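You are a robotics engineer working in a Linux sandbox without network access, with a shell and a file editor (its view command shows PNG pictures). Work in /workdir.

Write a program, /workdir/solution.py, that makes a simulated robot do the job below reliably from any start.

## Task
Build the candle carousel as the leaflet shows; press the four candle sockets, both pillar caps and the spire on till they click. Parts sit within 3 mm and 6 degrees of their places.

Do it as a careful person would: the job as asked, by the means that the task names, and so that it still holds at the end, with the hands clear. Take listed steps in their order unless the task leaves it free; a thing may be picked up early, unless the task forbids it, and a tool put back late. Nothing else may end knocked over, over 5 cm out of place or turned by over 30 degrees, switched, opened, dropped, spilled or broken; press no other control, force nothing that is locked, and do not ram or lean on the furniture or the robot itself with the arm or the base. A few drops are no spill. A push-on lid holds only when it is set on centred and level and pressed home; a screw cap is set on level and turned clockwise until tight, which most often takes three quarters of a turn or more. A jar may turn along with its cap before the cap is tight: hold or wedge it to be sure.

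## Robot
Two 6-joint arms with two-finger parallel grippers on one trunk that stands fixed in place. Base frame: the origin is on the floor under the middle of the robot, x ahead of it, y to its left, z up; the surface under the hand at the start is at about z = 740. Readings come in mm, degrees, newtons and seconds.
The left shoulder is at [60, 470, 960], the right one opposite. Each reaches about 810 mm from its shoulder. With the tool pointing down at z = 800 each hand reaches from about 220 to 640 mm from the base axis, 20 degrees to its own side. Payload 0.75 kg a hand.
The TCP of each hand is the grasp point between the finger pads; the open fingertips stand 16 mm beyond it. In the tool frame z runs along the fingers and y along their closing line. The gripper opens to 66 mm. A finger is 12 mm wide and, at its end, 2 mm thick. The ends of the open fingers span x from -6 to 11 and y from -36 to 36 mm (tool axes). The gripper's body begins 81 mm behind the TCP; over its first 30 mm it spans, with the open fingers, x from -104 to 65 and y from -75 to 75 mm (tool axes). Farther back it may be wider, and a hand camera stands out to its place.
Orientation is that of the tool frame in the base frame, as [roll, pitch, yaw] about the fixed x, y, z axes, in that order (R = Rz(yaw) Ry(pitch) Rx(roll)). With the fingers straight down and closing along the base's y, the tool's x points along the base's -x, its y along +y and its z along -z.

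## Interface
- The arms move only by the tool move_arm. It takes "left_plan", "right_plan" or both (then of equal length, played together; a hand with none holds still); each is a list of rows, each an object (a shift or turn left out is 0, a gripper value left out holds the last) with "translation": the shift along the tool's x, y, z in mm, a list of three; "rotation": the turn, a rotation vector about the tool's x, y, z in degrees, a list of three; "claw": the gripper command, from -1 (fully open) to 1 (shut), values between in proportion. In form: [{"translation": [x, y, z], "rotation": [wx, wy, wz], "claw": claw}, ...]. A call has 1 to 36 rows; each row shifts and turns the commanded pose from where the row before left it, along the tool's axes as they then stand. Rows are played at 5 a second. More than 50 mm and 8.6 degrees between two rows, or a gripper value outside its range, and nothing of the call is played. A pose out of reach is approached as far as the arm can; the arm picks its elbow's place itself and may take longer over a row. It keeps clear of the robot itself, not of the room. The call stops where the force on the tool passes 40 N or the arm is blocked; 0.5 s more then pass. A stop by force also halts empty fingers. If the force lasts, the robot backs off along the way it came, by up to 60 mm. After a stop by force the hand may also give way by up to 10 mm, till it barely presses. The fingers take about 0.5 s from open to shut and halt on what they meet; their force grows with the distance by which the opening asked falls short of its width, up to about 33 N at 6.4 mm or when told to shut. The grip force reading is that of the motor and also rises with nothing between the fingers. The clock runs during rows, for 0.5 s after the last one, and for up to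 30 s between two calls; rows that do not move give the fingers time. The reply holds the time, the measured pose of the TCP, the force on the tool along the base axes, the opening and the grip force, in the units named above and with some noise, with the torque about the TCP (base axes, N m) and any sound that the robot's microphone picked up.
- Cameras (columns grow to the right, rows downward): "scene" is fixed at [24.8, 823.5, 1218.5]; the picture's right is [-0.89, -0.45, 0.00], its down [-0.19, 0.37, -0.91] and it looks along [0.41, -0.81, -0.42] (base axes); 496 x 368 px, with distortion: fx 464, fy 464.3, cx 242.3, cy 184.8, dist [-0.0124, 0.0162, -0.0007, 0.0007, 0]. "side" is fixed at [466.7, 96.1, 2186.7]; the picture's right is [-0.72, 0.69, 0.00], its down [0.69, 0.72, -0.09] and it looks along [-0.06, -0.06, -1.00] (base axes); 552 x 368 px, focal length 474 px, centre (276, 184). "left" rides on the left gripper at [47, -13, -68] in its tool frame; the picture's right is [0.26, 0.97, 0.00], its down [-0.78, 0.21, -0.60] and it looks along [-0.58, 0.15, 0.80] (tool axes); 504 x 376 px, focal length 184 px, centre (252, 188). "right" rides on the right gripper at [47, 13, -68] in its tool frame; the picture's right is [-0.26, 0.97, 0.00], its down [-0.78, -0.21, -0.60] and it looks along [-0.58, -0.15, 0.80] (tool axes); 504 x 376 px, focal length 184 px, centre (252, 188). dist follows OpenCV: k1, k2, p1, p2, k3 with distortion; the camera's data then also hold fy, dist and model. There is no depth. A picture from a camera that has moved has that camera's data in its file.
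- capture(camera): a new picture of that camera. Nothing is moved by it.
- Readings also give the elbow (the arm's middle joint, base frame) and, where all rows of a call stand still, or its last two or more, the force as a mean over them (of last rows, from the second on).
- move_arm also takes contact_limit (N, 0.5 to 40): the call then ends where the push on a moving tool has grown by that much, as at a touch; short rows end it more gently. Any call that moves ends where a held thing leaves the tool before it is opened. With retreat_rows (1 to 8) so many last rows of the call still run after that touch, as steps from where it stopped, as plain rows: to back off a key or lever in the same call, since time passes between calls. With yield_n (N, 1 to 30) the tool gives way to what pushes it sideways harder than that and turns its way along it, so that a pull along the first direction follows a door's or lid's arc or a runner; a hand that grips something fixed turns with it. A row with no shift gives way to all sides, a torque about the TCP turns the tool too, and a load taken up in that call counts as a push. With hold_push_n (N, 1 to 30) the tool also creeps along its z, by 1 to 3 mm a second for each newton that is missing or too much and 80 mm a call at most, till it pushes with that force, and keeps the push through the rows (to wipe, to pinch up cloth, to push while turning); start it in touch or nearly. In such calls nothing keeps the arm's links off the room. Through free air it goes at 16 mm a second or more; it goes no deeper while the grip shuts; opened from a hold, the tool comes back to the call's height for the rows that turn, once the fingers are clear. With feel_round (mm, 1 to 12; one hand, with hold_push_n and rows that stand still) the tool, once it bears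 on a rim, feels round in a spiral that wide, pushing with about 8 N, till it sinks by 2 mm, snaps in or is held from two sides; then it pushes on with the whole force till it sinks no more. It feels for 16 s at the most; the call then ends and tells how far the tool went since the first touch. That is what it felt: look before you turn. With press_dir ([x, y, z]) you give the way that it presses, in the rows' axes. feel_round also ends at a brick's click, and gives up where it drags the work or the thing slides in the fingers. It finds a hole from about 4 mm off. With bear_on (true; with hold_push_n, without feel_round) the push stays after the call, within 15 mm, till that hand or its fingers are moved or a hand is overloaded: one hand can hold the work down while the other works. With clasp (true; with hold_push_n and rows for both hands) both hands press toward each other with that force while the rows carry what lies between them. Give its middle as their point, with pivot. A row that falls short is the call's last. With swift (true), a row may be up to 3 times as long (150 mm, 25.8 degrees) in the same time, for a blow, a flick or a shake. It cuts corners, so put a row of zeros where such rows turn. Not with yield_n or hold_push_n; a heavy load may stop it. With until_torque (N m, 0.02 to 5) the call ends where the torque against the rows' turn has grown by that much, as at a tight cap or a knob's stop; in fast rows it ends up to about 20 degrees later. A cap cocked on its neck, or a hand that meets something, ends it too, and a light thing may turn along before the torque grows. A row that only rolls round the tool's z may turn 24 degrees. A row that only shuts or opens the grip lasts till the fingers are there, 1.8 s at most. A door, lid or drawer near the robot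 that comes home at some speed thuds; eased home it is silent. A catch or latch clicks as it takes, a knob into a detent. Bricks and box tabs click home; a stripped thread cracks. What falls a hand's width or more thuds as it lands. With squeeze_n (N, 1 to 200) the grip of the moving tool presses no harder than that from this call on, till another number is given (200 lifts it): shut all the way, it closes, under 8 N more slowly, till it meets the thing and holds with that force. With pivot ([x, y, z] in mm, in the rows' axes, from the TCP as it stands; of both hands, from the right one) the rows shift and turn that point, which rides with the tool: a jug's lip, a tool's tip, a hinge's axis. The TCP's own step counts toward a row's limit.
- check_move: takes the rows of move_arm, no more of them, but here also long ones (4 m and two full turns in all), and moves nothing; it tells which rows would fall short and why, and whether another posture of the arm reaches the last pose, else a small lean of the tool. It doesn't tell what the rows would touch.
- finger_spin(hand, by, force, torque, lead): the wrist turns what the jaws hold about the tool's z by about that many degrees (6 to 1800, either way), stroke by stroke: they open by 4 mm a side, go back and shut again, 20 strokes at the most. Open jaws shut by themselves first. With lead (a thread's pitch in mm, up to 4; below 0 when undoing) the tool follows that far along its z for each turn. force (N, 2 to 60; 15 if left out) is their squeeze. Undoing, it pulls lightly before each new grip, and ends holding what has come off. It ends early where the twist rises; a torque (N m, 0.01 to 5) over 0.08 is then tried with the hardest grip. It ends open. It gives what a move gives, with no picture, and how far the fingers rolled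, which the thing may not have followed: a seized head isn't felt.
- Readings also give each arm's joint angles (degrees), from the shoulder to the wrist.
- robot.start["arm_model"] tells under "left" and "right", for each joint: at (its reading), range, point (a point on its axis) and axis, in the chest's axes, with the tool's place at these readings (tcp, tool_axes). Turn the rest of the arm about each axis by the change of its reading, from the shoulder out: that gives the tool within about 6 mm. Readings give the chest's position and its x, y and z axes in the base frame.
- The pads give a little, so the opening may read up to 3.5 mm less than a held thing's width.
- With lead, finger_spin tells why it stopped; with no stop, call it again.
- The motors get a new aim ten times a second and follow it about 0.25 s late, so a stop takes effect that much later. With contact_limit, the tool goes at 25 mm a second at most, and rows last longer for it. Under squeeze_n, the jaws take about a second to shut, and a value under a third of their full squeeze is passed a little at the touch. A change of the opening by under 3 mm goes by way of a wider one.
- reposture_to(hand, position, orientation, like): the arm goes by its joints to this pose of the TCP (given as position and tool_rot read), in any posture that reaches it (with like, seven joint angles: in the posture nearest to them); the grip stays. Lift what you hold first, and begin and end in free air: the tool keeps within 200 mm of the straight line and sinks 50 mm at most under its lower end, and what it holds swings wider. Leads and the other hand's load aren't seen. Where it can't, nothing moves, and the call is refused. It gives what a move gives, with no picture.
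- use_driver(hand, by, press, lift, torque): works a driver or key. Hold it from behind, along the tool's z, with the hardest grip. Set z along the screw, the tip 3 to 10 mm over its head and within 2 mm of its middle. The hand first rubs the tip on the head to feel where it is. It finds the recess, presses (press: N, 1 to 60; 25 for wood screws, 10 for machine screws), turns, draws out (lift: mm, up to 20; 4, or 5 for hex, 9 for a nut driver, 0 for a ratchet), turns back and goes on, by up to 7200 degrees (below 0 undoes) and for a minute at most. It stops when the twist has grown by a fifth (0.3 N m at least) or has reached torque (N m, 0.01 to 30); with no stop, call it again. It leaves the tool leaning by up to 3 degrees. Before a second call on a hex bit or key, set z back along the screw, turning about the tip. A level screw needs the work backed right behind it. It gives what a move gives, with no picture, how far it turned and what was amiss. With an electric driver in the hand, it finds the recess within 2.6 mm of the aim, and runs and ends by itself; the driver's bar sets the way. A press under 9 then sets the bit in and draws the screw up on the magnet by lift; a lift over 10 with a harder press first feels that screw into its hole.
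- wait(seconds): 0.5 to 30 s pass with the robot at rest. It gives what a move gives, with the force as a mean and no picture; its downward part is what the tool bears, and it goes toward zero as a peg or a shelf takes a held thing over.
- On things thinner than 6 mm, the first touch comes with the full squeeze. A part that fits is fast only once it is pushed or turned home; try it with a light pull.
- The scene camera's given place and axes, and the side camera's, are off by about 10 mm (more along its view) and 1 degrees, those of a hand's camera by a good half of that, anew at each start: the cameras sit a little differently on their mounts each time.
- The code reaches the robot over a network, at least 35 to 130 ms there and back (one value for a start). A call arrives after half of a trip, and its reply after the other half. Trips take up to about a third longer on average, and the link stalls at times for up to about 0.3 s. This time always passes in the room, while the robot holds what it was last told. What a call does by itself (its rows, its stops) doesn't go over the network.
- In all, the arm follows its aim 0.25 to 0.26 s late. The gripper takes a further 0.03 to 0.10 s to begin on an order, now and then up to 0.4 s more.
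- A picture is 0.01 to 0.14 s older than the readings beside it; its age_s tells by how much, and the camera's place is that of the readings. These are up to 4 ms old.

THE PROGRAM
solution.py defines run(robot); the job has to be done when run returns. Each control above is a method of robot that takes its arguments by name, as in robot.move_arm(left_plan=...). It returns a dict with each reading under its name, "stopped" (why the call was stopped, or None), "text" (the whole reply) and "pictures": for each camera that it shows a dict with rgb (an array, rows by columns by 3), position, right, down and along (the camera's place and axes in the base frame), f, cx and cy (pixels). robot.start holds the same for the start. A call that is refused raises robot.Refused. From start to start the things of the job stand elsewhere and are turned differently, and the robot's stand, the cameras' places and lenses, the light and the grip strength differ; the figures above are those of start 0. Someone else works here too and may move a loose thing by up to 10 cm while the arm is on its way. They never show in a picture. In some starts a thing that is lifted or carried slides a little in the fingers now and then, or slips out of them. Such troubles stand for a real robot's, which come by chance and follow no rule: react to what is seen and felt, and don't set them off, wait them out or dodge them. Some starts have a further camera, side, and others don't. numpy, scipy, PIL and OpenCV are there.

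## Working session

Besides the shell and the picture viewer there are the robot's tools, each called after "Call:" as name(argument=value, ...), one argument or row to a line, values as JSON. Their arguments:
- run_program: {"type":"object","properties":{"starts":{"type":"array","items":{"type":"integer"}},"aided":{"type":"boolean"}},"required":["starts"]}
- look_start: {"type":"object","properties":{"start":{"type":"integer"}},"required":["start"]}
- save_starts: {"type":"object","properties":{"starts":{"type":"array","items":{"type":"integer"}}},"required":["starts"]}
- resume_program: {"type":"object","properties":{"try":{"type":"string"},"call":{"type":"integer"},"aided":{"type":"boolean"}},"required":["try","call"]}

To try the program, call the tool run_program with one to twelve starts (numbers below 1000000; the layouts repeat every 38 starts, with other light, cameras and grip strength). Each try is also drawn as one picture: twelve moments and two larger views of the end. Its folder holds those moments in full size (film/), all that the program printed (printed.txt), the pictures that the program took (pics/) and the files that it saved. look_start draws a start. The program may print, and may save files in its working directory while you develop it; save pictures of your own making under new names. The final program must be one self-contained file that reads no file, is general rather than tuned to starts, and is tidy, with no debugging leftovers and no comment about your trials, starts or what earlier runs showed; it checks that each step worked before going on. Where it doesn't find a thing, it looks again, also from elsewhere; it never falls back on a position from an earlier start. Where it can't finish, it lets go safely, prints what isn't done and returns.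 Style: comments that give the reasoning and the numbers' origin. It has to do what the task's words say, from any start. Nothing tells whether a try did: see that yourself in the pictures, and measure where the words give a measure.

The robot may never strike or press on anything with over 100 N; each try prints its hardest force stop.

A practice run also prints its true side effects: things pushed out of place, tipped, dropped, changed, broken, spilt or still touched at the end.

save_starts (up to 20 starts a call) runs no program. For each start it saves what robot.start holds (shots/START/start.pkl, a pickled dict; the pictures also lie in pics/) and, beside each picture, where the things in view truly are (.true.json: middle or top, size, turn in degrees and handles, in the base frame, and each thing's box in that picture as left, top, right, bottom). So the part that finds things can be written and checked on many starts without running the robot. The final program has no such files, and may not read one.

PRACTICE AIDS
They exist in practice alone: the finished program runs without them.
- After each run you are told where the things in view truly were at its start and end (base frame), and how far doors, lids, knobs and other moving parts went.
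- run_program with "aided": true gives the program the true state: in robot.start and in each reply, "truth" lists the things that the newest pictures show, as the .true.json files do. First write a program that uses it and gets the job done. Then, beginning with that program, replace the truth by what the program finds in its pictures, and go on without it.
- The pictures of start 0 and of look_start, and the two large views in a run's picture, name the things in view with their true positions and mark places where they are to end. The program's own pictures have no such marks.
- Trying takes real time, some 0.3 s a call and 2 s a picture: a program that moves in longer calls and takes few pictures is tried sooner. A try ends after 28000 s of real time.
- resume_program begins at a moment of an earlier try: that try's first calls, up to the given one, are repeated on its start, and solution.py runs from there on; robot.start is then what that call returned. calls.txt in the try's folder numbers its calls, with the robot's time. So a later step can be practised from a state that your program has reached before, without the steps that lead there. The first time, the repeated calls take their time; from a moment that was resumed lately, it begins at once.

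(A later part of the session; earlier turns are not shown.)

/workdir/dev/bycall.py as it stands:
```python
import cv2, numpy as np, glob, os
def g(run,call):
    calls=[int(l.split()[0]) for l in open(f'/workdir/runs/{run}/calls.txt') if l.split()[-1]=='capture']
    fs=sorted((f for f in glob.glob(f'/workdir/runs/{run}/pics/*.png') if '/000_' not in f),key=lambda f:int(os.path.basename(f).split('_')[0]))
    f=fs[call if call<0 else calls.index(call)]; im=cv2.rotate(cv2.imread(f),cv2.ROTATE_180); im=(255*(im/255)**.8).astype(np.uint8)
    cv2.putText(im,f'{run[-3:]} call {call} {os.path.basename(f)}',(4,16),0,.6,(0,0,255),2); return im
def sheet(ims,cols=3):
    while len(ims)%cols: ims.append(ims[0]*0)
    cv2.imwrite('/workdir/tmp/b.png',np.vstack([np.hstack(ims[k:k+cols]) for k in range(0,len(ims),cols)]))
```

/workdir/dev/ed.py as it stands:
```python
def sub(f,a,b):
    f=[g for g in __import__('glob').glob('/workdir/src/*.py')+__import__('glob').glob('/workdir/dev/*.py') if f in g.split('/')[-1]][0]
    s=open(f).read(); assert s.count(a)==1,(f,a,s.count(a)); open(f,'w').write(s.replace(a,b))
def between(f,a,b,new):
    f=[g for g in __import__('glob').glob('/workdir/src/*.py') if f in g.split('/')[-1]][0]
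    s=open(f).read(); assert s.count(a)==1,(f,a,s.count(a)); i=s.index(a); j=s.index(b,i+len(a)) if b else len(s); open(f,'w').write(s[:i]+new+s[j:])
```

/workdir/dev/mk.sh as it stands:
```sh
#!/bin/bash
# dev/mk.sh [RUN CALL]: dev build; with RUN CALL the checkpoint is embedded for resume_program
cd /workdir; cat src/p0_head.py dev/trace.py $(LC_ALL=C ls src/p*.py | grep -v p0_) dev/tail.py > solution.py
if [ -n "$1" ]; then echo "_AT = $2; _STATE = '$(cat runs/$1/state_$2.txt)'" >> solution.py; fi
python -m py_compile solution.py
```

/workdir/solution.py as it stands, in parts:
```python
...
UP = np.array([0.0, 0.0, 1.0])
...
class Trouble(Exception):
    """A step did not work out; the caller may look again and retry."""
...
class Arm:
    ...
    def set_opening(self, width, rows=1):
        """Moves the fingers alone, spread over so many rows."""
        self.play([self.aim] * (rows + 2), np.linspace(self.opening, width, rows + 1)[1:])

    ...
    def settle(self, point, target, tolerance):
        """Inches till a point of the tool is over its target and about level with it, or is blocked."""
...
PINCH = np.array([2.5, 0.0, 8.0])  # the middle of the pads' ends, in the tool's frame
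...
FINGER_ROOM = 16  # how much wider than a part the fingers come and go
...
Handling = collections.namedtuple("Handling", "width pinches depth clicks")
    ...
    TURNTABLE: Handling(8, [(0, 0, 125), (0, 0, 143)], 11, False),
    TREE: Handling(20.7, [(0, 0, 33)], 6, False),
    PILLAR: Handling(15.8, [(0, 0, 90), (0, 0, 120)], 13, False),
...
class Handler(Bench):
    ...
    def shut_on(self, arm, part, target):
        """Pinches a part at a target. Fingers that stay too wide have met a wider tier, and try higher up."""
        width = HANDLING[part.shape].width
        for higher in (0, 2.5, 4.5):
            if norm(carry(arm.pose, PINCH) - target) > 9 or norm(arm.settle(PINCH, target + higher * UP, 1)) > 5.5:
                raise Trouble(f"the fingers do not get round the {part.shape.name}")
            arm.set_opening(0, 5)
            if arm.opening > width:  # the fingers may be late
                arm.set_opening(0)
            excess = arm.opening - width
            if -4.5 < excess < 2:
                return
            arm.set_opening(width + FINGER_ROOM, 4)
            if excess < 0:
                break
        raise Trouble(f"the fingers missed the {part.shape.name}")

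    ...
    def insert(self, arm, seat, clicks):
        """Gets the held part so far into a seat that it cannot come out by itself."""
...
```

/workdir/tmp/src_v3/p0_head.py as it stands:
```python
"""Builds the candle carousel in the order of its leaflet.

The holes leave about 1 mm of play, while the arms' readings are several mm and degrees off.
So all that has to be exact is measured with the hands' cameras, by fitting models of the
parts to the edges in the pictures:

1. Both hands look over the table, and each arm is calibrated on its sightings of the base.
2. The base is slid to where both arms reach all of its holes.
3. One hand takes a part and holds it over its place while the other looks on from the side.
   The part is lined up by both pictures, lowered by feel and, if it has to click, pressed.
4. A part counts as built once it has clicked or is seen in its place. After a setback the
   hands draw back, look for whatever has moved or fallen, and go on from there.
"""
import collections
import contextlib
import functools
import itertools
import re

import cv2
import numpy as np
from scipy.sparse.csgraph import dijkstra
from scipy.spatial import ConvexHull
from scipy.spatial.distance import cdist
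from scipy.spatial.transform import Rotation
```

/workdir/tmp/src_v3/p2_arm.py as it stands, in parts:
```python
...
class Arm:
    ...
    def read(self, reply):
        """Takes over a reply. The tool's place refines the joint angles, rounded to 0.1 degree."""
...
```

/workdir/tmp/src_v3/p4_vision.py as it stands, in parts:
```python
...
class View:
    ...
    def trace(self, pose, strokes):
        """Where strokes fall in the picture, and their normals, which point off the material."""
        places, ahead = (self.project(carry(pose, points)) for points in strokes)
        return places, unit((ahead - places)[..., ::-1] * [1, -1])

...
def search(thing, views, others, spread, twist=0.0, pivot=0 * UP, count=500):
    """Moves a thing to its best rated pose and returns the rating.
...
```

```bash
cd /workdir && cat > tmp/h2.py <<'E'
import glob,re,numpy as np,collections
R=collections.defaultdict(list); A=[]
for f in sorted(glob.glob('/workdir/runs/0[123]*/trace.txt')):
    if int(f[14:17])<17: continue
    L=open(f).read().split('\n'); what=''
    for i,l in enumerate(L):
        m=re.match(r'(MOVE|ASIDE) (.*?) (left|right)',l)
        if m: what=m[2]
        if l.startswith('TURN'): what='TURN'
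        m=re.match(r'\s+shut (\S+) moved \[(.*)\]',l)
        if m and 'inch' in L[i-1]:
            v=np.array(m[2].split(),float); miss,step=(np.array(re.search(k+r' \[(.*?)\]',L[i-1])[1].split(),float) for k in ('miss','step'))
            n=1
            while 'inch' in L[i-1-n]: n+=1
            R[what].append((float(m[1]),v[2],v[2]+miss[2])); A.append((n,step[2],v[2]+miss[2],v[2],what in('TURN','turntable')))
np.set_printoptions(precision=1,suppress=True,linewidth=200)
P=[0,1,5,25,50,75,95,99,100]
for k,v in R.items():
    v=np.array(v); print(f'{k:14s}',len(v),'width',np.percentile(v[:,0],P),'z',np.percentile(v[:,1],P))
A=np.array(A); A=A[A[:,4]==0]
for n in (1,2,3,4): s=A[:,0]==n; print('inches',n,s.sum(),'dz',np.percentile(A[s,2],P),'z',np.percentile(A[s,3],P))
for a,b in ((-30,-6),(-6,-3),(-3,0),(0,3),(3,30)): s=(A[:,1]>=a)&(A[:,1]<b); print('step',a,b,s.sum(),'dz',np.percentile(A[s,2],P))
t=np.array(R['tree']); print(t[np.argsort(t[:,1])][:14].T); print(t[np.argsort(t[:,1])][-8:].T)
E
python tmp/h2.py
```

```text
pillar cap     158 width [ 3.5 13.1 18.3 18.5 18.7 18.9 19.1 19.2 19.8] z [-2.4 -2.  -1.7 -0.9 -0.1  0.4  1.2  1.7  1.9]
candle socket  308 width [16.5 16.5 16.6 16.6 16.8 16.8 17.1 17.1 17.3] z [-1.9 -1.7 -1.3 -0.7 -0.3  0.   0.8  2.1  2.8]
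bush           73 width [18.3 18.4 18.4 18.5 18.7 18.8 19.  19.1 19.2] z [-2.3 -2.2 -1.7 -0.4  0.   0.7  1.4  1.5  1.6]
turntable      65 width [6.8 6.9 7.  7.1 7.4 7.5 7.6 7.7 7.8] z [-4.3 -3.5 -2.7 -1.8 -0.7  0.3  1.2  1.6  1.6]
tree           263 width [12.9 17.3 19.3 19.4 19.5 19.6 19.7 22.7 24.5] z [-4.9 -2.4 -1.6 -0.8 -0.1  0.6  1.5  2.6 10.3]
TURN           49 width [6.9 6.9 6.9 7.  7.3 7.5 7.6 7.7 7.7] z [-4.2 -4.  -3.3 -2.3 -1.4 -0.1  1.1  1.6  1.7]
pillar         126 width [14.2 14.2 14.4 14.5 14.6 14.6 14.8 14.8 14.9] z [-3.5 -3.  -2.  -0.8 -0.1  0.6  1.6  1.9  2.3]
candle         287 width [11.2 11.3 11.4 11.5 11.6 11.7 11.8 11.9 11.9] z [-3.3 -2.5 -1.6 -0.8 -0.2  0.3  1.2  1.8  2.8]
cross bar      86 width [ 7.4 12.  19.1 20.8 20.8 20.9 21.1 21.1 21.1] z [-2.2 -2.  -1.2 -0.7 -0.2  0.3  1.4  2.   2.3]
fan            61 width [22.3 22.3 22.3 22.4 22.6 22.8 22.9 23.  23. ] z [-2.5 -2.2 -1.2 -0.2  0.2  0.5  1.4  1.7  2.1]
spire          75 width [12.5 12.6 12.6 12.8 12.9 13.  13.  13.2 13.3] z [-3.1 -2.8 -2.  -1.1 -0.2  0.3  1.   1.8  1.9]
               4 width [ 7.6  7.8  8.4 11.6 13.8 15.8 18.8 19.4 19.6] z [-1.1 -1.1 -1.  -0.7 -0.5  0.2  1.5  1.7  1.8]
inches 1 736 dz [-3.  -2.3 -1.6 -0.9 -0.5 -0.1  0.4  1.3  2.5] z [-3.5 -2.8 -1.8 -0.9 -0.4  0.1  1.1  1.7  2.5]
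inches 2 370 dz [-2.1 -1.7 -1.1 -0.4 -0.1  0.3  0.9  1.4  2.2] z [-2.1 -1.8 -1.4 -0.6 -0.1  0.4  1.2  1.8  2.8]
inches 3 190 dz [-2.9 -1.9 -1.2 -0.3  0.   0.3  0.9  1.9  2. ] z [-3.3 -1.7 -1.1 -0.5  0.1  0.5  1.5  2.1  2.9]
inches 4 54 dz [-1.4 -1.1 -0.8 -0.1  0.2  0.4  1.5  6.7 10.3] z [-1.8 -1.6 -1.1 -0.2  0.2  0.7  1.7  6.3 10.3]
step -30 -6 77 dz [-2.5 -2.2 -1.8 -1.1 -0.7 -0.3  0.3  0.7  1. ]
step -6 -3 416 dz [-3.  -2.2 -1.7 -1.  -0.5 -0.2  0.4  1.9  3.1]
step -3 0 317 dz [-4.9 -2.3 -1.5 -0.8 -0.3  0.   0.6  1.4 10.3]
step 0 3 375 dz [-2.9 -1.5 -0.9 -0.2  0.   0.3  1.1  1.8  2.3]
step 3 30 256 dz [-2.7 -1.8 -1.  -0.2  0.   0.3  1.1  1.5  3.6]
[[24.2 19.6 12.9 24.5 19.5 19.7 19.5 22.7 19.4 19.4 19.6 19.7 19.5 19.5]
 [-4.9 -3.5 -2.8 -2.2 -2.1 -1.9 -1.9 -1.9 -1.9 -1.8 -1.7 -1.7 -1.6 -1.6]
 [-4.9 -3.  -1.4  0.  -1.6 -1.2 -0.7 -1.5 -2.6  1.2 -2.  -1.1 -1.2 -1.3]]
[[19.4 19.6 19.4 19.4 19.5 19.4 19.5 14.3]
 [ 1.9  2.   2.   2.5  2.6  2.6  2.9 10.3]
 [ 0.7  0.4  1.   1.4  0.4  1.4  1.6 10.3]]
```

```bash
cd /workdir && python - <<'E'
import sys; sys.path.insert(0,'dev')
from ed import sub
sub('p8','''                raise Trouble(f"the fingers do not get round the {part.shape.name}")
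            arm.set_opening(0, 5)
''','''                raise Trouble(f"the fingers do not get round the {part.shape.name}")
            # The joints creep on by up to 3 mm once the fingers move, so that is made good before they touch.
            arm.set_opening(width + FINGER_ROOM - 4, 2)
            arm.settle(PINCH, target + higher * UP, 1)
            arm.set_opening(0, 5)
''')
sub('p8','TREE: Handling(20.7, [(0, 0, 33)], 6, False)','TREE: Handling(20.7, [(0, 0, 34)], 6, False)')
from bycall import *
fs=sorted(glob.glob('runs/033_start310/film/*.png'))[:8]
ims=[]
for f in fs:
    im=cv2.imread(f)[110:400,100:560].copy(); cv2.putText(im,f.split('/')[-1],(4,16),0,.6,(0,0,255),2); ims.append(im)
sheet(ims)
E
awk '$2>170 && $2<520 && $4=="capture"{printf "%s(%d) ", $1,$2}' runs/033_start310/calls.txt
```

```text
79(170) 82(176) 85(185) 88(192) 91(199) 94(207) 98(213) 116(248) 120(255) 141(295) 145(301) 157(323) 160(328) 166(341) 169(346) 174(362) 178(368) 204(410) 207(417) 211(423) 220(445) 221(445) 255(501) 259(507) 
```

View /workdir/tmp/b.png

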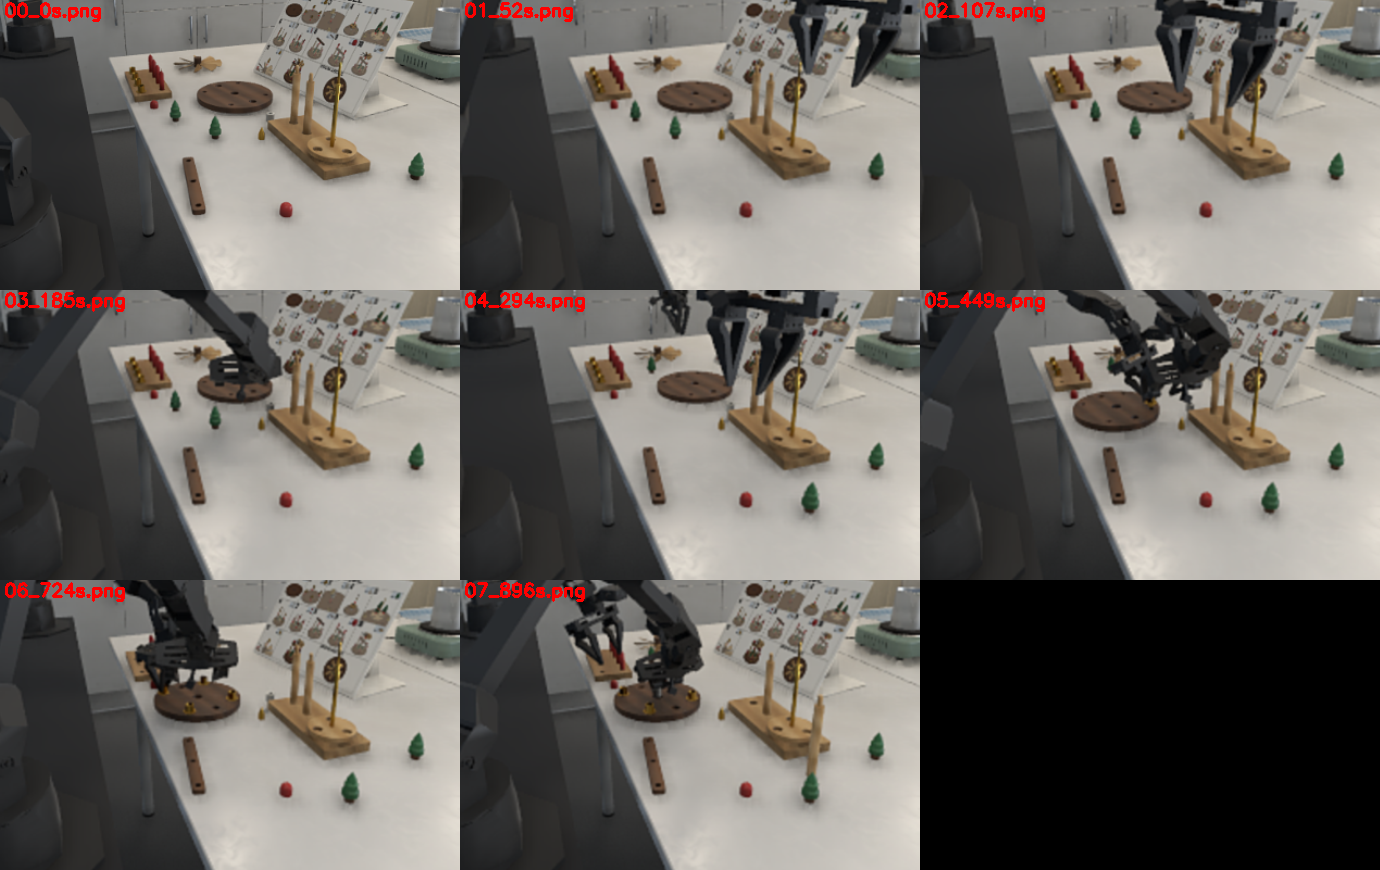

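```bash
cd /workdir && awk '$2>700 && $2<930 && $4=="capture"{printf "%s(%d) ", $1,$2}' runs/033_start310/calls.txt; echo; sed -n 145,157p runs/033_start310/calls.txt | tr '\n' ';'; python - <<'E'
import sys; sys.path.insert(0,'dev')
from bycall import *
c=[(int(l.split()[0]),float(l.split()[1])) for l in open('runs/033_start310/calls.txt') if l.split()[-1]=='capture']
later=[n for n,t in c if 725<t<890]
sheet([cv2.resize(g('033_start310',n),(378,282),interpolation=cv2.INTER_AREA) for n in [141,145,174,178]+later[:4]+later[-4:]],4)
E
```

```text
371(708) 372(709) 402(758) 406(765) 412(781) 415(787) 419(795) 422(800) 425(812) 429(818) 448(858) 452(865) 463(891) 464(891) 483(915) 484(915) 488(923) 
145 301.6 s capture;146 302.9 s move_arm;147 304.1 s move_arm;148 305.3 s move_arm;149 306.4 s move_arm;150 307.2 s reposture_to;151 309.6 s move_arm;152 310.5 s reposture_to;153 316.3 s move_arm;154 317.2 s reposture_to;155 322.0 s move_arm;156 323.6 s move_arm;157 323.8 s capture;
```

View /workdir/tmp/b.png

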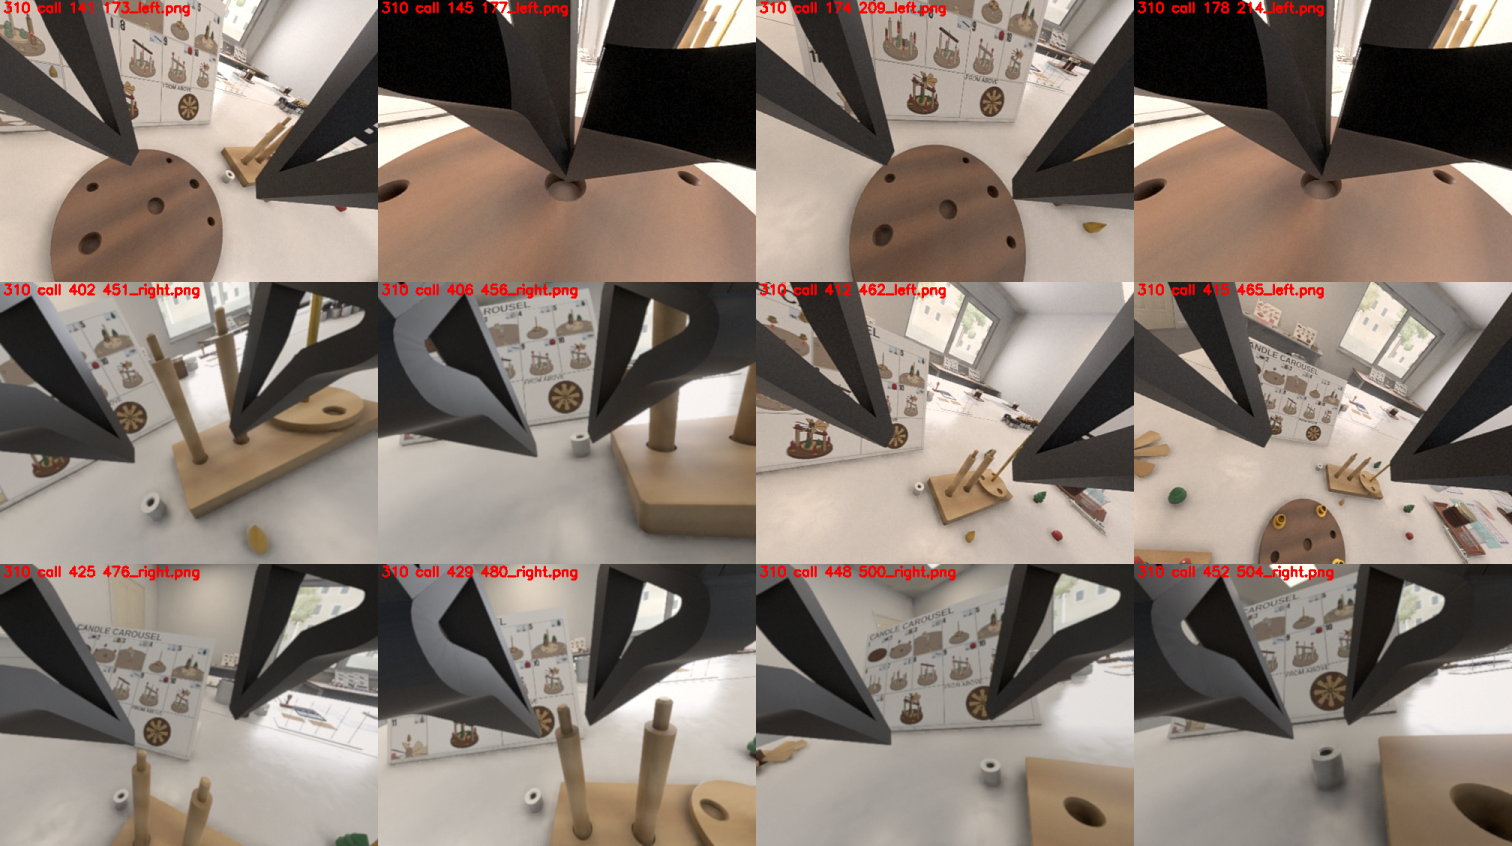

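```bash
cd /workdir && dev/mk.sh && grep -n "creep on by" -B4 -A6 solution.py
```

```text
1674-        width = HANDLING[part.shape].width
1675-        for higher in (0, 2.5, 4.5):
1676-            if norm(carry(arm.pose, PINCH) - target) > 9 or norm(arm.settle(PINCH, target + higher * UP, 1)) > 5.5:
1677-                raise Trouble(f"the fingers do not get round the {part.shape.name}")
1678:            # The joints creep on by up to 3 mm once the fingers move, so that is made good before they touch.
1679-            arm.set_opening(width + FINGER_ROOM - 4, 2)
1680-            arm.settle(PINCH, target + higher * UP, 1)
1681-            arm.set_opening(0, 5)
1682-            if arm.opening > width:  # the fingers may be late
1683-                arm.set_opening(0)
1684-            TRACE("  shut", arm.opening, "moved", carry(arm.pose, PINCH) - target)
```

Call:
run_program(
  starts=[314,315,316,317,318,319,320,321],
)

```text
start 314: the program ran to its end; ended at 1848 s after 1050 calls; force stops 0; side effects: none; picture: runs/037_start314/film.png
truly, at the start (base frame, mm): carousel base middle [552.0, 92.0, 749.0], turned -93.0 degrees; red candle middle [400.0, 444.0, 780.0], turned -91.0 degrees; red candle middle [400.0, 388.0, 780.0], turned -91.0 degrees; red candle middle [399.0, 332.0, 780.0], turned -91.0 degrees; red candle middle [398.0, 276.0, 780.0], turned -91.0 degrees; spindle bush middle [431.0, -245.0, 750.0], turned -167.0 degrees; turntable middle [575.0, -236.0, 844.0], turned -105.0 degrees; wooden tree middle [440.0, -100.0, 766.0], turned 53.0 degrees; wooden tree middle [453.0, -181.0, 766.0], turned -8.0 degrees; wooden tree middle [367.0, 83.0, 766.0], turned 49.0 degrees; pillar middle [613.0, -96.0, 818.0], turned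 -105.0 degrees; pillar middle [599.0, -149.0, 818.0], turned -105.0 degrees; cross bar middle [337.0, -194.0, 745.0], turned 82.0 degrees; carousel fan middle [573.0, 411.0, 756.0], turned 177.0 degrees; candle socket middle [344.0, 445.0, 763.0], turned -91.0 degrees; candle socket middle [344.0, 389.0, 763.0], turned -91.0 degrees
truly, at the end (base frame, mm): carousel base middle [411.0, 29.0, 749.0], turned -86.0 degrees; red candle middle [350.0, 82.0, 798.0], turned -100.0 degrees; red candle middle [463.0, 91.0, 797.0], turned -70.0 degrees; red candle middle [358.0, -32.0, 798.0], turned -120.0 degrees; red candle middle [472.0, -23.0, 797.0], turned 100.0 degrees; spindle bush middle [411.0, 29.0, 758.0], turned -134.0 degrees; turntable middle [411.0, 28.0, 852.0], turned -75.0 degrees; wooden tree middle [433.0, 7.0, 800.0], turned 62.0 degrees; wooden tree middle [381.0, 21.0, 800.0], turned -89.0 degrees; wooden tree middle [419.0, 58.0, 800.0], turned 87.0 degrees; pillar middle [416.0, -43.0, 819.0], turned -82.0 degrees; pillar middle [406.0, 101.0, 819.0], turned -146.0 degrees; cross bar middle [411.0, 29.0, 880.0], turned 94.0 degrees; carousel fan middle [411.0, 28.0, 924.0], turned 161.0 degrees; candle socket middle [350.0, 82.0, 763.0], turned -127.0 degrees; candle socket middle [464.0, 90.0, 763.0], turned -114.0 degrees
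The carousel is built.

start 315: the program ran to its end; ended at 1899 s after 1071 calls; force stops 0; side effects: none; picture: runs/037_start315/film.png
truly, at the start (base frame, mm): carousel base middle [526.0, 81.0, 749.0], turned -90.0 degrees; red candle middle [410.0, 436.0, 780.0], turned -90.0 degrees; red candle middle [410.0, 380.0, 780.0], turned -90.0 degrees; red candle middle [410.0, 324.0, 780.0], turned -90.0 degrees; red candle middle [410.0, 268.0, 780.0], turned -90.0 degrees; spindle bush middle [382.0, -241.0, 750.0], turned -32.0 degrees; turntable middle [610.0, -220.0, 844.0], turned -80.0 degrees; wooden tree middle [373.0, 185.0, 766.0], turned 16.0 degrees; wooden tree middle [448.0, -379.0, 766.0], turned 91.0 degrees; wooden tree middle [297.0, -171.0, 766.0], turned -172.0 degrees; pillar middle [586.0, -77.0, 818.0], turned -80.0 degrees; pillar middle [595.0, -131.0, 818.0], turned -80.0 degrees; cross bar middle [357.0, -71.0, 745.0], turned -84.0 degrees; carousel fan middle [580.0, 393.0, 756.0], turned -67.0 degrees; candle socket middle [354.0, 436.0, 763.0], turned -90.0 degrees; candle socket middle [354.0, 380.0, 763.0], turned -90.0 degrees
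truly, at the end (base frame, mm): carousel base middle [414.0, 16.0, 749.0], turned -89.0 degrees; red candle middle [356.0, 71.0, 797.0], turned -89.0 degrees; red candle middle [470.0, 73.0, 798.0], turned -64.0 degrees; red candle middle [358.0, -43.0, 797.0], turned -79.0 degrees; red candle middle [472.0, -41.0, 798.0], turned 1.0 degrees; spindle bush middle [414.0, 15.0, 758.0], turned -19.0 degrees; turntable middle [414.0, 15.0, 852.0], turned 73.0 degrees; wooden tree middle [407.0, 45.0, 800.0], turned 17.0 degrees; wooden tree middle [443.0, 6.0, 800.0], turned 132.0 degrees; wooden tree middle [391.0, -7.0, 800.0], turned -62.0 degrees; pillar middle [415.0, -56.0, 819.0], turned -53.0 degrees; pillar middle [413.0, 87.0, 819.0], turned -128.0 degrees; cross bar middle [414.0, 15.0, 880.0], turned -89.0 degrees; carousel fan middle [414.0, 15.0, 924.0], turned -95.0 degrees; candle socket middle [356.0, 72.0, 763.0], turned -125.0 degrees; candle socket middle [470.0, 73.0, 763.0], turned -50.0 degrees
The carousel is built.

start 316: the program ran to its end; ended at 1729 s after 996 calls; force stops 0; side effects: none; picture: runs/037_start316/film.png
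truly, at the start (base frame, mm): carousel base middle [549.0, 13.0, 749.0], turned -104.0 degrees; red candle middle [388.0, 362.0, 780.0], turned -89.0 degrees; red candle middle [389.0, 306.0, 780.0], turned -89.0 degrees; red candle middle [390.0, 250.0, 780.0], turned -89.0 degrees; red candle middle [392.0, 194.0, 780.0], turned -89.0 degrees; spindle bush middle [482.0, -267.0, 750.0], turned -130.0 degrees; turntable middle [638.0, -320.0, 844.0], turned -89.0 degrees; wooden tree middle [475.0, -143.0, 766.0], turned -161.0 degrees; wooden tree middle [350.0, -153.0, 766.0], turned 38.0 degrees; wooden tree middle [419.0, -181.0, 766.0], turned 123.0 degrees; pillar middle [637.0, -175.0, 818.0], turned -89.0 degrees; pillar middle [638.0, -230.0, 818.0], turned -89.0 degrees; cross bar middle [390.0, -356.0, 745.0], turned -21.0 degrees; carousel fan middle [575.0, 370.0, 756.0], turned -15.0 degrees; candle socket middle [332.0, 360.0, 763.0], turned -89.0 degrees; candle socket middle [333.0, 304.0, 763.0], turned -89.0 degrees
truly, at the end (base frame, mm): carousel base middle [409.0, 2.0, 749.0], turned -102.0 degrees; red candle middle [366.0, 70.0, 798.0], turned -91.0 degrees; red candle middle [342.0, -42.0, 798.0], turned -81.0 degrees; red candle middle [477.0, 46.0, 798.0], turned -61.0 degrees; red candle middle [454.0, -65.0, 798.0], turned -2.0 degrees; spindle bush middle [410.0, 2.0, 758.0], turned -101.0 degrees; turntable middle [410.0, 2.0, 852.0], turned -40.0 degrees; wooden tree middle [390.0, -22.0, 800.0], turned 179.0 degrees; wooden tree middle [400.0, 32.0, 800.0], turned 30.0 degrees; wooden tree middle [441.0, -3.0, 800.0], turned 122.0 degrees; pillar middle [424.0, 72.0, 819.0], turned -79.0 degrees; pillar middle [394.0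, -68.0, 819.0], turned -59.0 degrees; cross bar middle [410.0, 2.0, 880.0], turned 78.0 degrees; carousel fan middle [410.0, 2.0, 924.0], turned -41.0 degrees; candle socket middle [365.0, 70.0, 763.0], turned -123.0 degrees; candle socket middle [342.0, -42.0, 763.0], turned -57.0 degrees
The carousel is built.

start 317: the program ran to its end; ended at 1871 s after 1098 calls; force stops 0; side effects: none; picture: runs/037_start317/film.png
truly, at the start (base frame, mm): carousel base middle [555.0, 79.0, 749.0], turned -91.0 degrees; red candle middle [438.0, 412.0, 780.0], turned -83.0 degrees; red candle middle [444.0, 357.0, 780.0], turned -83.0 degrees; red candle middle [451.0, 301.0, 780.0], turned -83.0 degrees; red candle middle [457.0, 245.0, 780.0], turned -83.0 degrees; spindle bush middle [337.0, -50.0, 750.0], turned 125.0 degrees; turntable middle [618.0, -288.0, 844.0], turned -94.0 degrees; wooden tree middle [479.0, -327.0, 766.0], turned -58.0 degrees; wooden tree middle [492.0, -248.0, 766.0], turned -71.0 degrees; wooden tree middle [480.0, -86.0, 766.0], turned 112.0 degrees; pillar middle [628.0, -144.0, 818.0], turned -94.0 degrees; pillar middle [624.0, -198.0, 818.0], turned -94.0 degrees; cross bar middle [407.0, 36.0, 745.0], turned 90.0 degrees; carousel fan middle [618.0, 434.0, 756.0], turned 122.0 degrees; candle socket middle [382.0, 406.0, 763.0], turned -83.0 degrees; candle socket middle [389.0, 350.0, 763.0], turned -83.0 degrees
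truly, at the end (base frame, mm): carousel base middle [414.0, 4.0, 749.0], turned -90.0 degrees; red candle middle [356.0, 61.0, 798.0], turned -81.0 degrees; red candle middle [470.0, 62.0, 798.0], turned -100.0 degrees; red candle middle [357.0, -53.0, 797.0], turned -40.0 degrees; red candle middle [471.0, -52.0, 798.0], turned 6.0 degrees; spindle bush middle [414.0, 4.0, 758.0], turned 136.0 degrees; turntable middle [413.0, 4.0, 852.0], turned 73.0 degrees; wooden tree middle [391.0, -17.0, 800.0], turned -146.0 degrees; wooden tree middle [443.0, -5.0, 800.0], turned -31.0 degrees; wooden tree middle [406.0, 34.0, 800.0], turned 16.0 degrees; pillar middle [413.0, 76.0, 819.0], turned -91.0 degrees; pillar middle [414.0, -68.0, 819.0], turned -71.0 degrees; cross bar middle [413.0, 5.0, 880.0], turned 90.0 degrees; carousel fan middle [413.0, 4.0, 924.0], turned 76.0 degrees; candle socket middle [356.0, 61.0, 763.0], turned -124.0 degrees; candle socket middle [470.0, 62.0, 763.0], turned -66.0 degrees
The carousel is built.

start 318: the program ran to its end; ended at 1791 s after 1033 calls; force stops 0; side effects: none; picture: runs/037_start318/film.png
truly, at the start (base frame, mm): carousel base middle [478.0, 30.0, 749.0], turned -90.0 degrees; red candle middle [360.0, 374.0, 780.0], turned -83.0 degrees; red candle middle [367.0, 319.0, 780.0], turned -83.0 degrees; red candle middle [374.0, 263.0, 780.0], turned -83.0 degrees; red candle middle [381.0, 207.0, 780.0], turned -83.0 degrees; spindle bush middle [330.0, -419.0, 750.0], turned -16.0 degrees; turntable middle [531.0, -299.0, 844.0], turned -92.0 degrees; wooden tree middle [634.0, -8.0, 766.0], turned 86.0 degrees; wooden tree middle [327.0, 7.0, 766.0], turned -99.0 degrees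; wooden tree middle [280.0, -65.0, 766.0], turned -125.0 degrees; pillar middle [536.0, -155.0, 818.0], turned -92.0 degrees; pillar middle [534.0, -209.0, 818.0], turned -92.0 degrees; cross bar middle [370.0, -175.0, 745.0], turned 65.0 degrees; carousel fan middle [545.0, 317.0, 756.0], turned -77.0 degrees; candle socket middle [305.0, 367.0, 763.0], turned -83.0 degrees; candle socket middle [312.0, 312.0, 763.0], turned -83.0 degrees
truly, at the end (base frame, mm): carousel base middle [380.0, 26.0, 749.0], turned -88.0 degrees; red candle middle [322.0, 82.0, 798.0], turned -71.0 degrees; red candle middle [436.0, 85.0, 797.0], turned -50.0 degrees; red candle middle [325.0, -32.0, 798.0], turned -72.0 degrees; red candle middle [439.0, -30.0, 798.0], turned -61.0 degrees; spindle bush middle [380.0, 27.0, 758.0], turned -65.0 degrees; turntable middle [381.0, 27.0, 852.0], turned -48.0 degrees; wooden tree middle [357.0, 6.0, 800.0], turned 135.0 degrees; wooden tree middle [410.0, 17.0, 800.0], turned 21.0 degrees; wooden tree middle [374.0, 57.0, 800.0], turned -125.0 degrees; pillar middle [378.0, 98.0, 819.0], turned -69.0 degrees; pillar middle [382.0, -46.0, 819.0], turned -62.0 degrees; cross bar middle [380.0, 26.0, 880.0], turned 92.0 degrees; carousel fan middle [381.0, 27.0, 924.0], turned -90.0 degrees; candle socket middle [322.0, 82.0, 763.0], turned -108.0 degrees; candle socket middle [436.0, 85.0, 763.0], turned -88.0 degrees
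The carousel is built.

start 319: the program ran to its end; ended at 1835 s after 1069 calls; force stops 0; side effects: none; picture: runs/037_start319/film.png
truly, at the start (base frame, mm): carousel base middle [446.0, 80.0, 749.0], turned -98.0 degrees; red candle middle [335.0, 459.0, 780.0], turned -87.0 degrees; red candle middle [337.0, 403.0, 780.0], turned -87.0 degrees; red candle middle [340.0, 347.0, 780.0], turned -87.0 degrees; red candle middle [343.0, 291.0, 780.0], turned -87.0 degrees; spindle bush middle [427.0, -116.0, 750.0], turned -169.0 degrees; turntable middle [508.0, -245.0, 844.0], turned -90.0 degrees; wooden tree middle [270.0, 104.0, 766.0], turned -124.0 degrees; wooden tree middle [295.0, -210.0, 766.0], turned -166.0 degrees; wooden tree middle [619.0, -221.0, 766.0], turned 52.0 degrees; pillar middle [508.0, -100.0, 818.0], turned -90.0 degrees; pillar middle [508.0, -155.0, 818.0], turned -90.0 degrees; cross bar middle [258.0, -31.0, 745.0], turned 106.0 degrees; carousel fan middle [476.0, 367.0, 756.0], turned -94.0 degrees; candle socket middle [279.0, 456.0, 763.0], turned -87.0 degrees; candle socket middle [282.0, 400.0, 763.0], turned -87.0 degrees
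truly, at the end (base frame, mm): carousel base middle [392.0, 29.0, 749.0], turned -102.0 degrees; red candle middle [348.0, 96.0, 798.0], turned -101.0 degrees; red candle middle [325.0, -15.0, 798.0], turned -91.0 degrees; red candle middle [460.0, 72.0, 798.0], turned -71.0 degrees; red candle middle [436.0, -39.0, 797.0], turned -2.0 degrees; turntable middle [393.0, 29.0, 852.0], turned -59.0 degrees; wooden tree middle [392.0, 60.0, 800.0], turned -71.0 degrees; wooden tree middle [366.0, 13.0, 800.0], turned 85.0 degrees; wooden tree middle [420.0, 14.0, 800.0], turned 92.0 degrees; pillar middle [407.0, 99.0, 819.0], turned -147.0 degrees; pillar middle [377.0, -42.0, 819.0], turned -66.0 degrees; cross bar middle [392.0, 28.0, 880.0], turned 78.0 degrees; carousel fan middle [393.0, 29.0, 924.0], turned -129.0 degrees; candle socket middle [348.0, 96.0, 763.0], turned -128.0 degrees; candle socket middle [325.0, -15.0, 763.0], turned -135.0 degrees; candle socket middle [460.0, 73.0, 763.0], turned -109.0 degrees
Setback: the base is not where it was.
The carousel is built.

start 320: the program ran to its end; ended at 1948 s after 1137 calls; force stops 0; side effects: none; picture: runs/037_start320/film.png
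truly, at the start (base frame, mm): carousel base middle [531.0, 51.0, 749.0], turned 3.0 degrees; red candle middle [344.0, 453.0, 780.0], turned -80.0 degrees; red candle middle [353.0, 398.0, 780.0], turned -80.0 degrees; red candle middle [363.0, 342.0, 780.0], turned -80.0 degrees; red candle middle [372.0, 287.0, 780.0], turned -80.0 degrees; spindle bush middle [491.0, -361.0, 750.0], turned 169.0 degrees; turntable middle [548.0, -273.0, 844.0], turned -88.0 degrees; wooden tree middle [291.0, 114.0, 766.0], turned -87.0 degrees; wooden tree middle [363.0, -91.0, 766.0], turned -54.0 degrees; wooden tree middle [313.0, 2.0, 766.0], turned -112.0 degrees; pillar middle [542.0, -128.0, 818.0], turned -88.0 degrees; pillar middle [544.0, -183.0, 818.0], turned -88.0 degrees; cross bar middle [396.0, -244.0, 745.0], turned -149.0 degrees; carousel fan middle [584.0, 415.0, 756.0], turned -134.0 degrees; candle socket middle [289.0, 443.0, 763.0], turned -80.0 degrees; candle socket middle [298.0, 388.0, 763.0], turned -80.0 degrees
truly, at the end (base frame, mm): carousel base middle [450.0, 14.0, 749.0], turned 3.0 degrees; red candle middle [390.0, 68.0, 798.0], turned -159.0 degrees; red candle middle [503.0, 75.0, 797.0], turned -50.0 degrees; red candle middle [397.0, -46.0, 798.0], turned -141.0 degrees; red candle middle [511.0, -39.0, 797.0], turned -47.0 degrees; spindle bush middle [450.0, 14.0, 758.0], turned 139.0 degrees; turntable middle [449.0, 14.0, 852.0], turned -136.0 degrees; wooden tree middle [441.0, -16.0, 800.0], turned -97.0 degrees; wooden tree middle [480.0, 22.0, 800.0], turned -123.0 degrees; wooden tree middle [428.0, 37.0, 800.0], turned 64.0 degrees; pillar middle [522.0, 19.0, 819.0], turned -10.0 degrees; pillar middle [378.0,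 10.0, 819.0], turned -60.0 degrees; cross bar middle [450.0, 14.0, 880.0], turned 3.0 degrees; carousel fan middle [450.0, 14.0, 924.0], turned -165.0 degrees; candle socket middle [390.0, 68.0, 763.0], turned -122.0 degrees; candle socket middle [504.0, 75.0, 763.0], turned 169.0 degrees
Setback: the tree is not where it was.
The carousel is built.

start 321: the program ran to its end; ended at 1872 s after 1089 calls; force stops 0; side effects: none; picture: runs/037_start321/film.png
truly, at the start (base frame, mm): carousel base middle [480.0, 113.0, 749.0], turned -90.0 degrees; red candle middle [343.0, 433.0, 780.0], turned -82.0 degrees; red candle middle [351.0, 378.0, 780.0], turned -82.0 degrees; red candle middle [359.0, 322.0, 780.0], turned -82.0 degrees; red candle middle [367.0, 267.0, 780.0], turned -82.0 degrees; spindle bush middle [325.0, -109.0, 750.0], turned -105.0 degrees; turntable middle [536.0, -229.0, 844.0], turned -91.0 degrees; wooden tree middle [344.0, 16.0, 766.0], turned -161.0 degrees; wooden tree middle [402.0, -27.0, 766.0], turned -2.0 degrees; wooden tree middle [646.0, 64.0, 766.0], turned 175.0 degrees; pillar middle [539.0, -84.0, 818.0], turned -91.0 degrees; pillar middle [538.0, -139.0, 818.0], turned -91.0 degrees; cross bar middle [389.0, -274.0, 745.0], turned 150.0 degrees; carousel fan middle [632.0, 424.0, 756.0], turned -170.0 degrees; candle socket middle [287.0, 425.0, 763.0], turned -82.0 degrees; candle socket middle [295.0, 370.0, 763.0], turned -82.0 degrees
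truly, at the end (base frame, mm): carousel base middle [379.0, 4.0, 749.0], turned -94.0 degrees; red candle middle [326.0, 65.0, 797.0], turned -90.0 degrees; red candle middle [440.0, 57.0, 798.0], turned -60.0 degrees; red candle middle [318.0, -49.0, 798.0], turned -50.0 degrees; red candle middle [432.0, -57.0, 798.0], turned -60.0 degrees; spindle bush middle [379.0, 4.0, 758.0], turned -121.0 degrees; turntable middle [379.0, 4.0, 852.0], turned -141.0 degrees; wooden tree middle [410.0, 8.0, 800.0], turned 142.0 degrees; wooden tree middle [368.0, -25.0, 800.0], turned -94.0 degrees; wooden tree middle [360.0, 28.0, 800.0], turned 125.0 degrees; pillar middle [374.0, -68.0, 819.0], turned -67.0 degrees; pillar middle [384.0, 76.0, 819.0], turned -57.0 degrees; cross bar middle [379.0, 4.0, 880.0], turned -94.0 degrees; carousel fan middle [379.0, 3.0, 924.0], turned 130.0 degrees; candle socket middle [326.0, 65.0, 763.0], turned -134.0 degrees; candle socket middle [440.0, 57.0, 763.0], turned -110.0 degrees
Setback: the fan is not where it was.
The carousel is built.
```

```bash
cd /workdir && cat > tmp/h3.py <<'E'
import glob,re,numpy as np
np.set_printoptions(precision=1,suppress=True,linewidth=200)
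for pat in ('01[789]*','020*','037*'):
    Z=[];T=[]
    for f in sorted(glob.glob(f'/workdir/runs/{pat}/trace.txt')):
        what=''
        for l in open(f):
            m=re.match(r'(MOVE|ASIDE) (.*?) (left|right)',l)
            if m: what=m[2]
            if l.startswith('TURN'): what='turntable'
            m=re.match(r'\s+shut (\S+) moved \[(.*)\]',l)
            if m and what!='turntable':
                Z.append(float(m[2].split()[2]))
                if what=='tree': T.append(float(m[1]))
    print(pat,len(Z),np.std(Z).round(2),np.percentile(Z,[0,1,5,50,95,99,100]),'trees',len(T),min(T),max(T))
E
python tmp/h3.py; for n in 319 320 321; do echo == $n; grep -B7 -m1 TROUBLE runs/037_start$n/trace.txt | cut -c1-170; grep -m2 FOUND runs/037_start$n/trace.txt; done; grep -h "^PLACED tree" runs/037*/trace.txt | cut -c1-150 | head -30
```

```text
01[789]* 715 0.95 [-4.9 -2.3 -1.6 -0.1  1.2  2.  10.3] trees 136 14.3 24.5
020* 257 0.94 [-3.5 -2.7 -1.7 -0.2  1.4  2.2  2.5] trees 48 19.3 19.8
037* 171 0.8 [-1.9 -1.8 -1.5 -0.3  1.1  2.1  2.5] trees 30 19.2 19.6
== 319
  viewpoint left 194.23 0.00
  travel left [434.4 95.4 881.4] gap 45.00 miss [0.1 1.0 0.1 0.1 0.2 0.0]
  #27 left
   measure base 0.85 [0.2 -0.3 -0.1] 0.99
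  travel left [446.9 83.2 781.6] gap 32.33 miss [0.5 -2.2 2.6 -0.5 -0.1 0.1]
  #28 left
   measure base 0.04 [0.9 5.7 -0.7] 0.04
TROUBLE the base is not where it was
== 320
  viewpoint left 176.45 0.00
  travel left [380.9 78.3 837.6] gap 36.40 miss [-0.7 -0.4 -1.8 0.0 0.3 0.1]
  #75 right
  #76 left
   carrier [-0.3 0.0 1.5 0.1 -0.0 0.0] 0.86
   gauge 1.00 [81.0 91.7] off [-1.3 0.9 2.0] lean 10.81 None
PLACED tree [-1.3 0.9 2.0] 10.81 False 
TROUBLE the tree is not where it was
== 321
  viewpoint left 180.22 0.00
  travel left [590.9 383.8 844.0] gap 41.12 miss [-2.7 0.2 -0.4 0.1 0.2 0.1]
  #150 left
   measure fan 0.69 [-0.4 0.0 0.1] 0.93
  travel left [620.2 425.7 799.9] gap 22.11 miss [1.2 0.4 0.8 -0.0 -0.0 0.1]
  #151 left
   measure fan 0.05 [-0.9 2.1 0.6] 0.11
TROUBLE the fan is not where it was
FOUND fan [650.8 509.7 742.0] 0.23 1.05 0.95
PLACED tree [0.3 0.7 0.7] 0.85 True 
PLACED tree [0.3 0.1 0.3] 0.40 True 
PLACED tree [-0.2 -0.1 0.6] 0.86 True 
PLACED tree [-0.1 1.0 0.6] 1.46 True 
PLACED tree [-0.3 -0.3 0.5] 0.59 True 
PLACED tree [0.3 0.7 0.8] 1.64 True 
PLACED tree [0.1 0.9 0.4] 0.55 True 
PLACED tree [-0.1 -0.5 0.5] 1.10 True 
PLACED tree [0.0 -0.4 0.3] 0.70 True 
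PLACED tree [-0.5 -0.5 0.3] 0.84 True 
PLACED tree [0.0 -0.0 0.2] 0.48 True 
PLACED tree [-0.3 -0.3 0.6] 0.68 True 
PLACED tree [-0.3 1.1 0.4] 1.57 True 
PLACED tree [-0.4 -0.3 -0.2] 0.98 True 
PLACED tree [-0.1 -0.7 0.5] 0.23 True 
PLACED tree [-0.1 -1.2 0.4] 1.74 True 
PLACED tree [0.2 0.8 0.7] 0.92 True 
PLACED tree [-0.2 -0.3 0.2] 0.29 True 
PLACED tree [-0.2 0.7 0.5] 0.98 True 
PLACED tree [-1.3 0.9 2.0] 10.81 False 
PLACED tree [0.2 0.7 0.4] 0.99 True 
PLACED tree [-0.3 -0.8 0.7] 1.00 True 
PLACED tree [-0.3 1.0 0.4] 1.32 True 
PLACED tree [0.1 -0.1 0.1] 0.75 True 
PLACED tree [0.0 1.2 1.2] 2.30 True 
```

```bash
cd /workdir && echo earlier: $(cat runs/0{17,18,19,20,24,30}*/trace.txt | grep -c "^PLACED tree") ; grep "^PLACED tree.*False" runs/0{17,18,19,20,24,30}*/trace.txt | cut -c1-130; n=$(grep -n -m1 TROUBLE runs/037_start320/trace.txt | cut -d: -f1); sed -n "$((n-42)),$((n-7))p" runs/037_start320/trace.txt | grep -v "#\|viewpoint" | cut -c1-150; echo ...; sed -n "$((n+1)),$((n+110))p" runs/037_start320/trace.txt | grep "MOVE\|PLACED\|FOUND\|shut" | cut -c1-150; grep -A40 -m1 TROUBLE runs/037_start319/trace.txt | grep "STATION\|carrier" | head -3
```

```text
earlier: 184
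runs/017_start116/trace.txt:PLACED tree [1.9 -1.0 -2.7] 4.89 False truth [488.0, -59.0] z [770.0, 831.0] tilt 20
runs/017_start118/trace.txt:PLACED tree [-0.8 4.4 -8.0] 4.58 False truth [415.0, 22.0] z [771.0, 831.0] tilt 15
runs/017_start118/trace.txt:PLACED tree [3.2 3.7 -1.9] 6.99 False truth [418.0, 29.0] z [772.0, 830.0] tilt 13
runs/017_start125/trace.txt:PLACED tree [0.6 -0.0 1.9] 14.33 False truth [418.0, 54.0] z [771.0, 830.0] tilt 17
runs/017_start140/trace.txt:PLACED tree [5.1 -2.7 -4.7] 2.54 False truth [390.0, -77.0] z [770.0, 831.0] tilt 20
runs/017_start140/trace.txt:PLACED tree [-0.7 0.3 0.8] 8.73 False truth [348.0, -93.0] z [772.0, 829.0] tilt 10
runs/017_start144/trace.txt:PLACED tree [9.8 5.2 -1.9] 6.51 False truth [402.0, 10.0] z [770.0, 826.0] tilt 6
runs/018_start161/trace.txt:PLACED tree [-1.3 1.0 1.9] 9.81 False truth [431.0, -29.0] z [772.0, 829.0] tilt 10
  travel right [351.3 -48.0 840.3] gap 37.76 miss [1.2 -0.2 -0.1 0.0 -0.0 -0.0]
   measure tree 0.62 [0.5 -0.6 1.8] 0.87
  travel right [315.9 -2.9 804.7] gap 14.13 miss [0.4 1.0 1.0 0.5 0.1 -0.2]
   measure tree 0.61 [0.2 -0.4 -0.3] 0.95
   measure tree 0.63 [0.0 0.0 0.0] 0.95
    inch right want [0.0 2.1 -2.1] step [0.4 6.6 1.7] miss [-2.0 -1.2 -1.3]
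    inch right want [-2.0 -1.2 -1.3] step [-1.8 -1.3 8.2] miss [0.2 -0.9 -0.0]
    inch right want [1.5 0.4 1.2] step [3.5 -0.3 -3.6] miss [1.1 0.2 0.8]
    inch right want [1.1 0.2 0.8] step [-0.1 -0.4 -1.8] miss [0.6 -0.0 0.3]
  shut 19.50 moved [1.2 1.0 2.0]
  travel right [422.2 -3.7 833.3] gap 14.62 miss [-0.6 2.2 1.1 0.2 -0.1 0.1]
  travel left [470.0 139.6 885.5] gap 45.00 miss [-1.4 -0.6 0.9 -0.3 0.1 0.2]
   carrier [-0.1 -0.3 -0.0 -0.2 -0.3 -0.1] 0.87
   gauge 1.10 [90.6 90.4] off [1.1 -2.2 13.3] lean 0.50 [-1.7 0.4 -0.2 0.6 -0.3 0.4]
    inch right want [-1.1 2.2 -2.3] step [-2.0 6.5 0.6] miss [0.7 -2.7 -0.3]
    inch right want [0.7 -2.7 -0.3] step [3.5 -2.3 6.6] miss [0.4 -0.6 0.8]
    inch right want [0.1 -1.1 -1.7] step [-1.4 -1.7 2.4] miss [1.3 0.7 0.2]
    inch right want [1.3 0.7 -1.7] step [1.0 3.5 -11.7] miss [-0.4 -0.9 -1.1]
    inch right want [-0.4 -0.9 -2.8] step [-3.8 -3.5 -7.1] miss [-0.8 -2.1 -1.1]
    inch right want [-0.8 -2.1 -2.8] step [-0.1 -0.4 -2.0] miss [0.0 -1.8 -1.6]
    inch right want [0.0 -1.8 -3.3] step [1.7 -1.0 -1.2] miss [0.1 -2.1 -2.9]
  stir [-0.1 2.1 -1.7]
  stirred [-1.5 -0.5 -6.8]
  lowered 6.78 of 6 [-1.5 -0.5 -6.8] False 2.77
   carrier [-0.1 0.1 0.0 -0.3 -0.2 0.0] 0.85
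   gauge 1.07 [86.8 92.1] off [-0.2 -0.1 1.3] lean 9.73 None
  travel right [380.0 -470.0 1000.0] gap 15.23 miss [0.3 -0.7 0.5 0.0 -0.0 -0.0]
...
  shut 7.00 moved [0.4 1.1 -1.1]
MOVE tree left cost 7.49 tilt 46 [430.4 38.8 775.9] [430.1 37.3 779.0] final
  shut 19.40 moved [-0.3 0.0 -0.6]
PLACED tree [0.2 0.7 0.4] 0.99 True 
MOVE tree right cost 3.67 tilt 40 [291.5 113.7 739.5] [441.3 -15.1 780.3] final
  shut 19.50 moved [0.5 0.4 0.4]
PLACED tree [-0.3 -0.8 0.7] 1.00 True 
   carrier [-0.1 0.1 0.1 0.0 -0.1 0.0] 0.99
STATION [468.6 177.3 740.1] [388.0 36.0 740.0] 81.79
```

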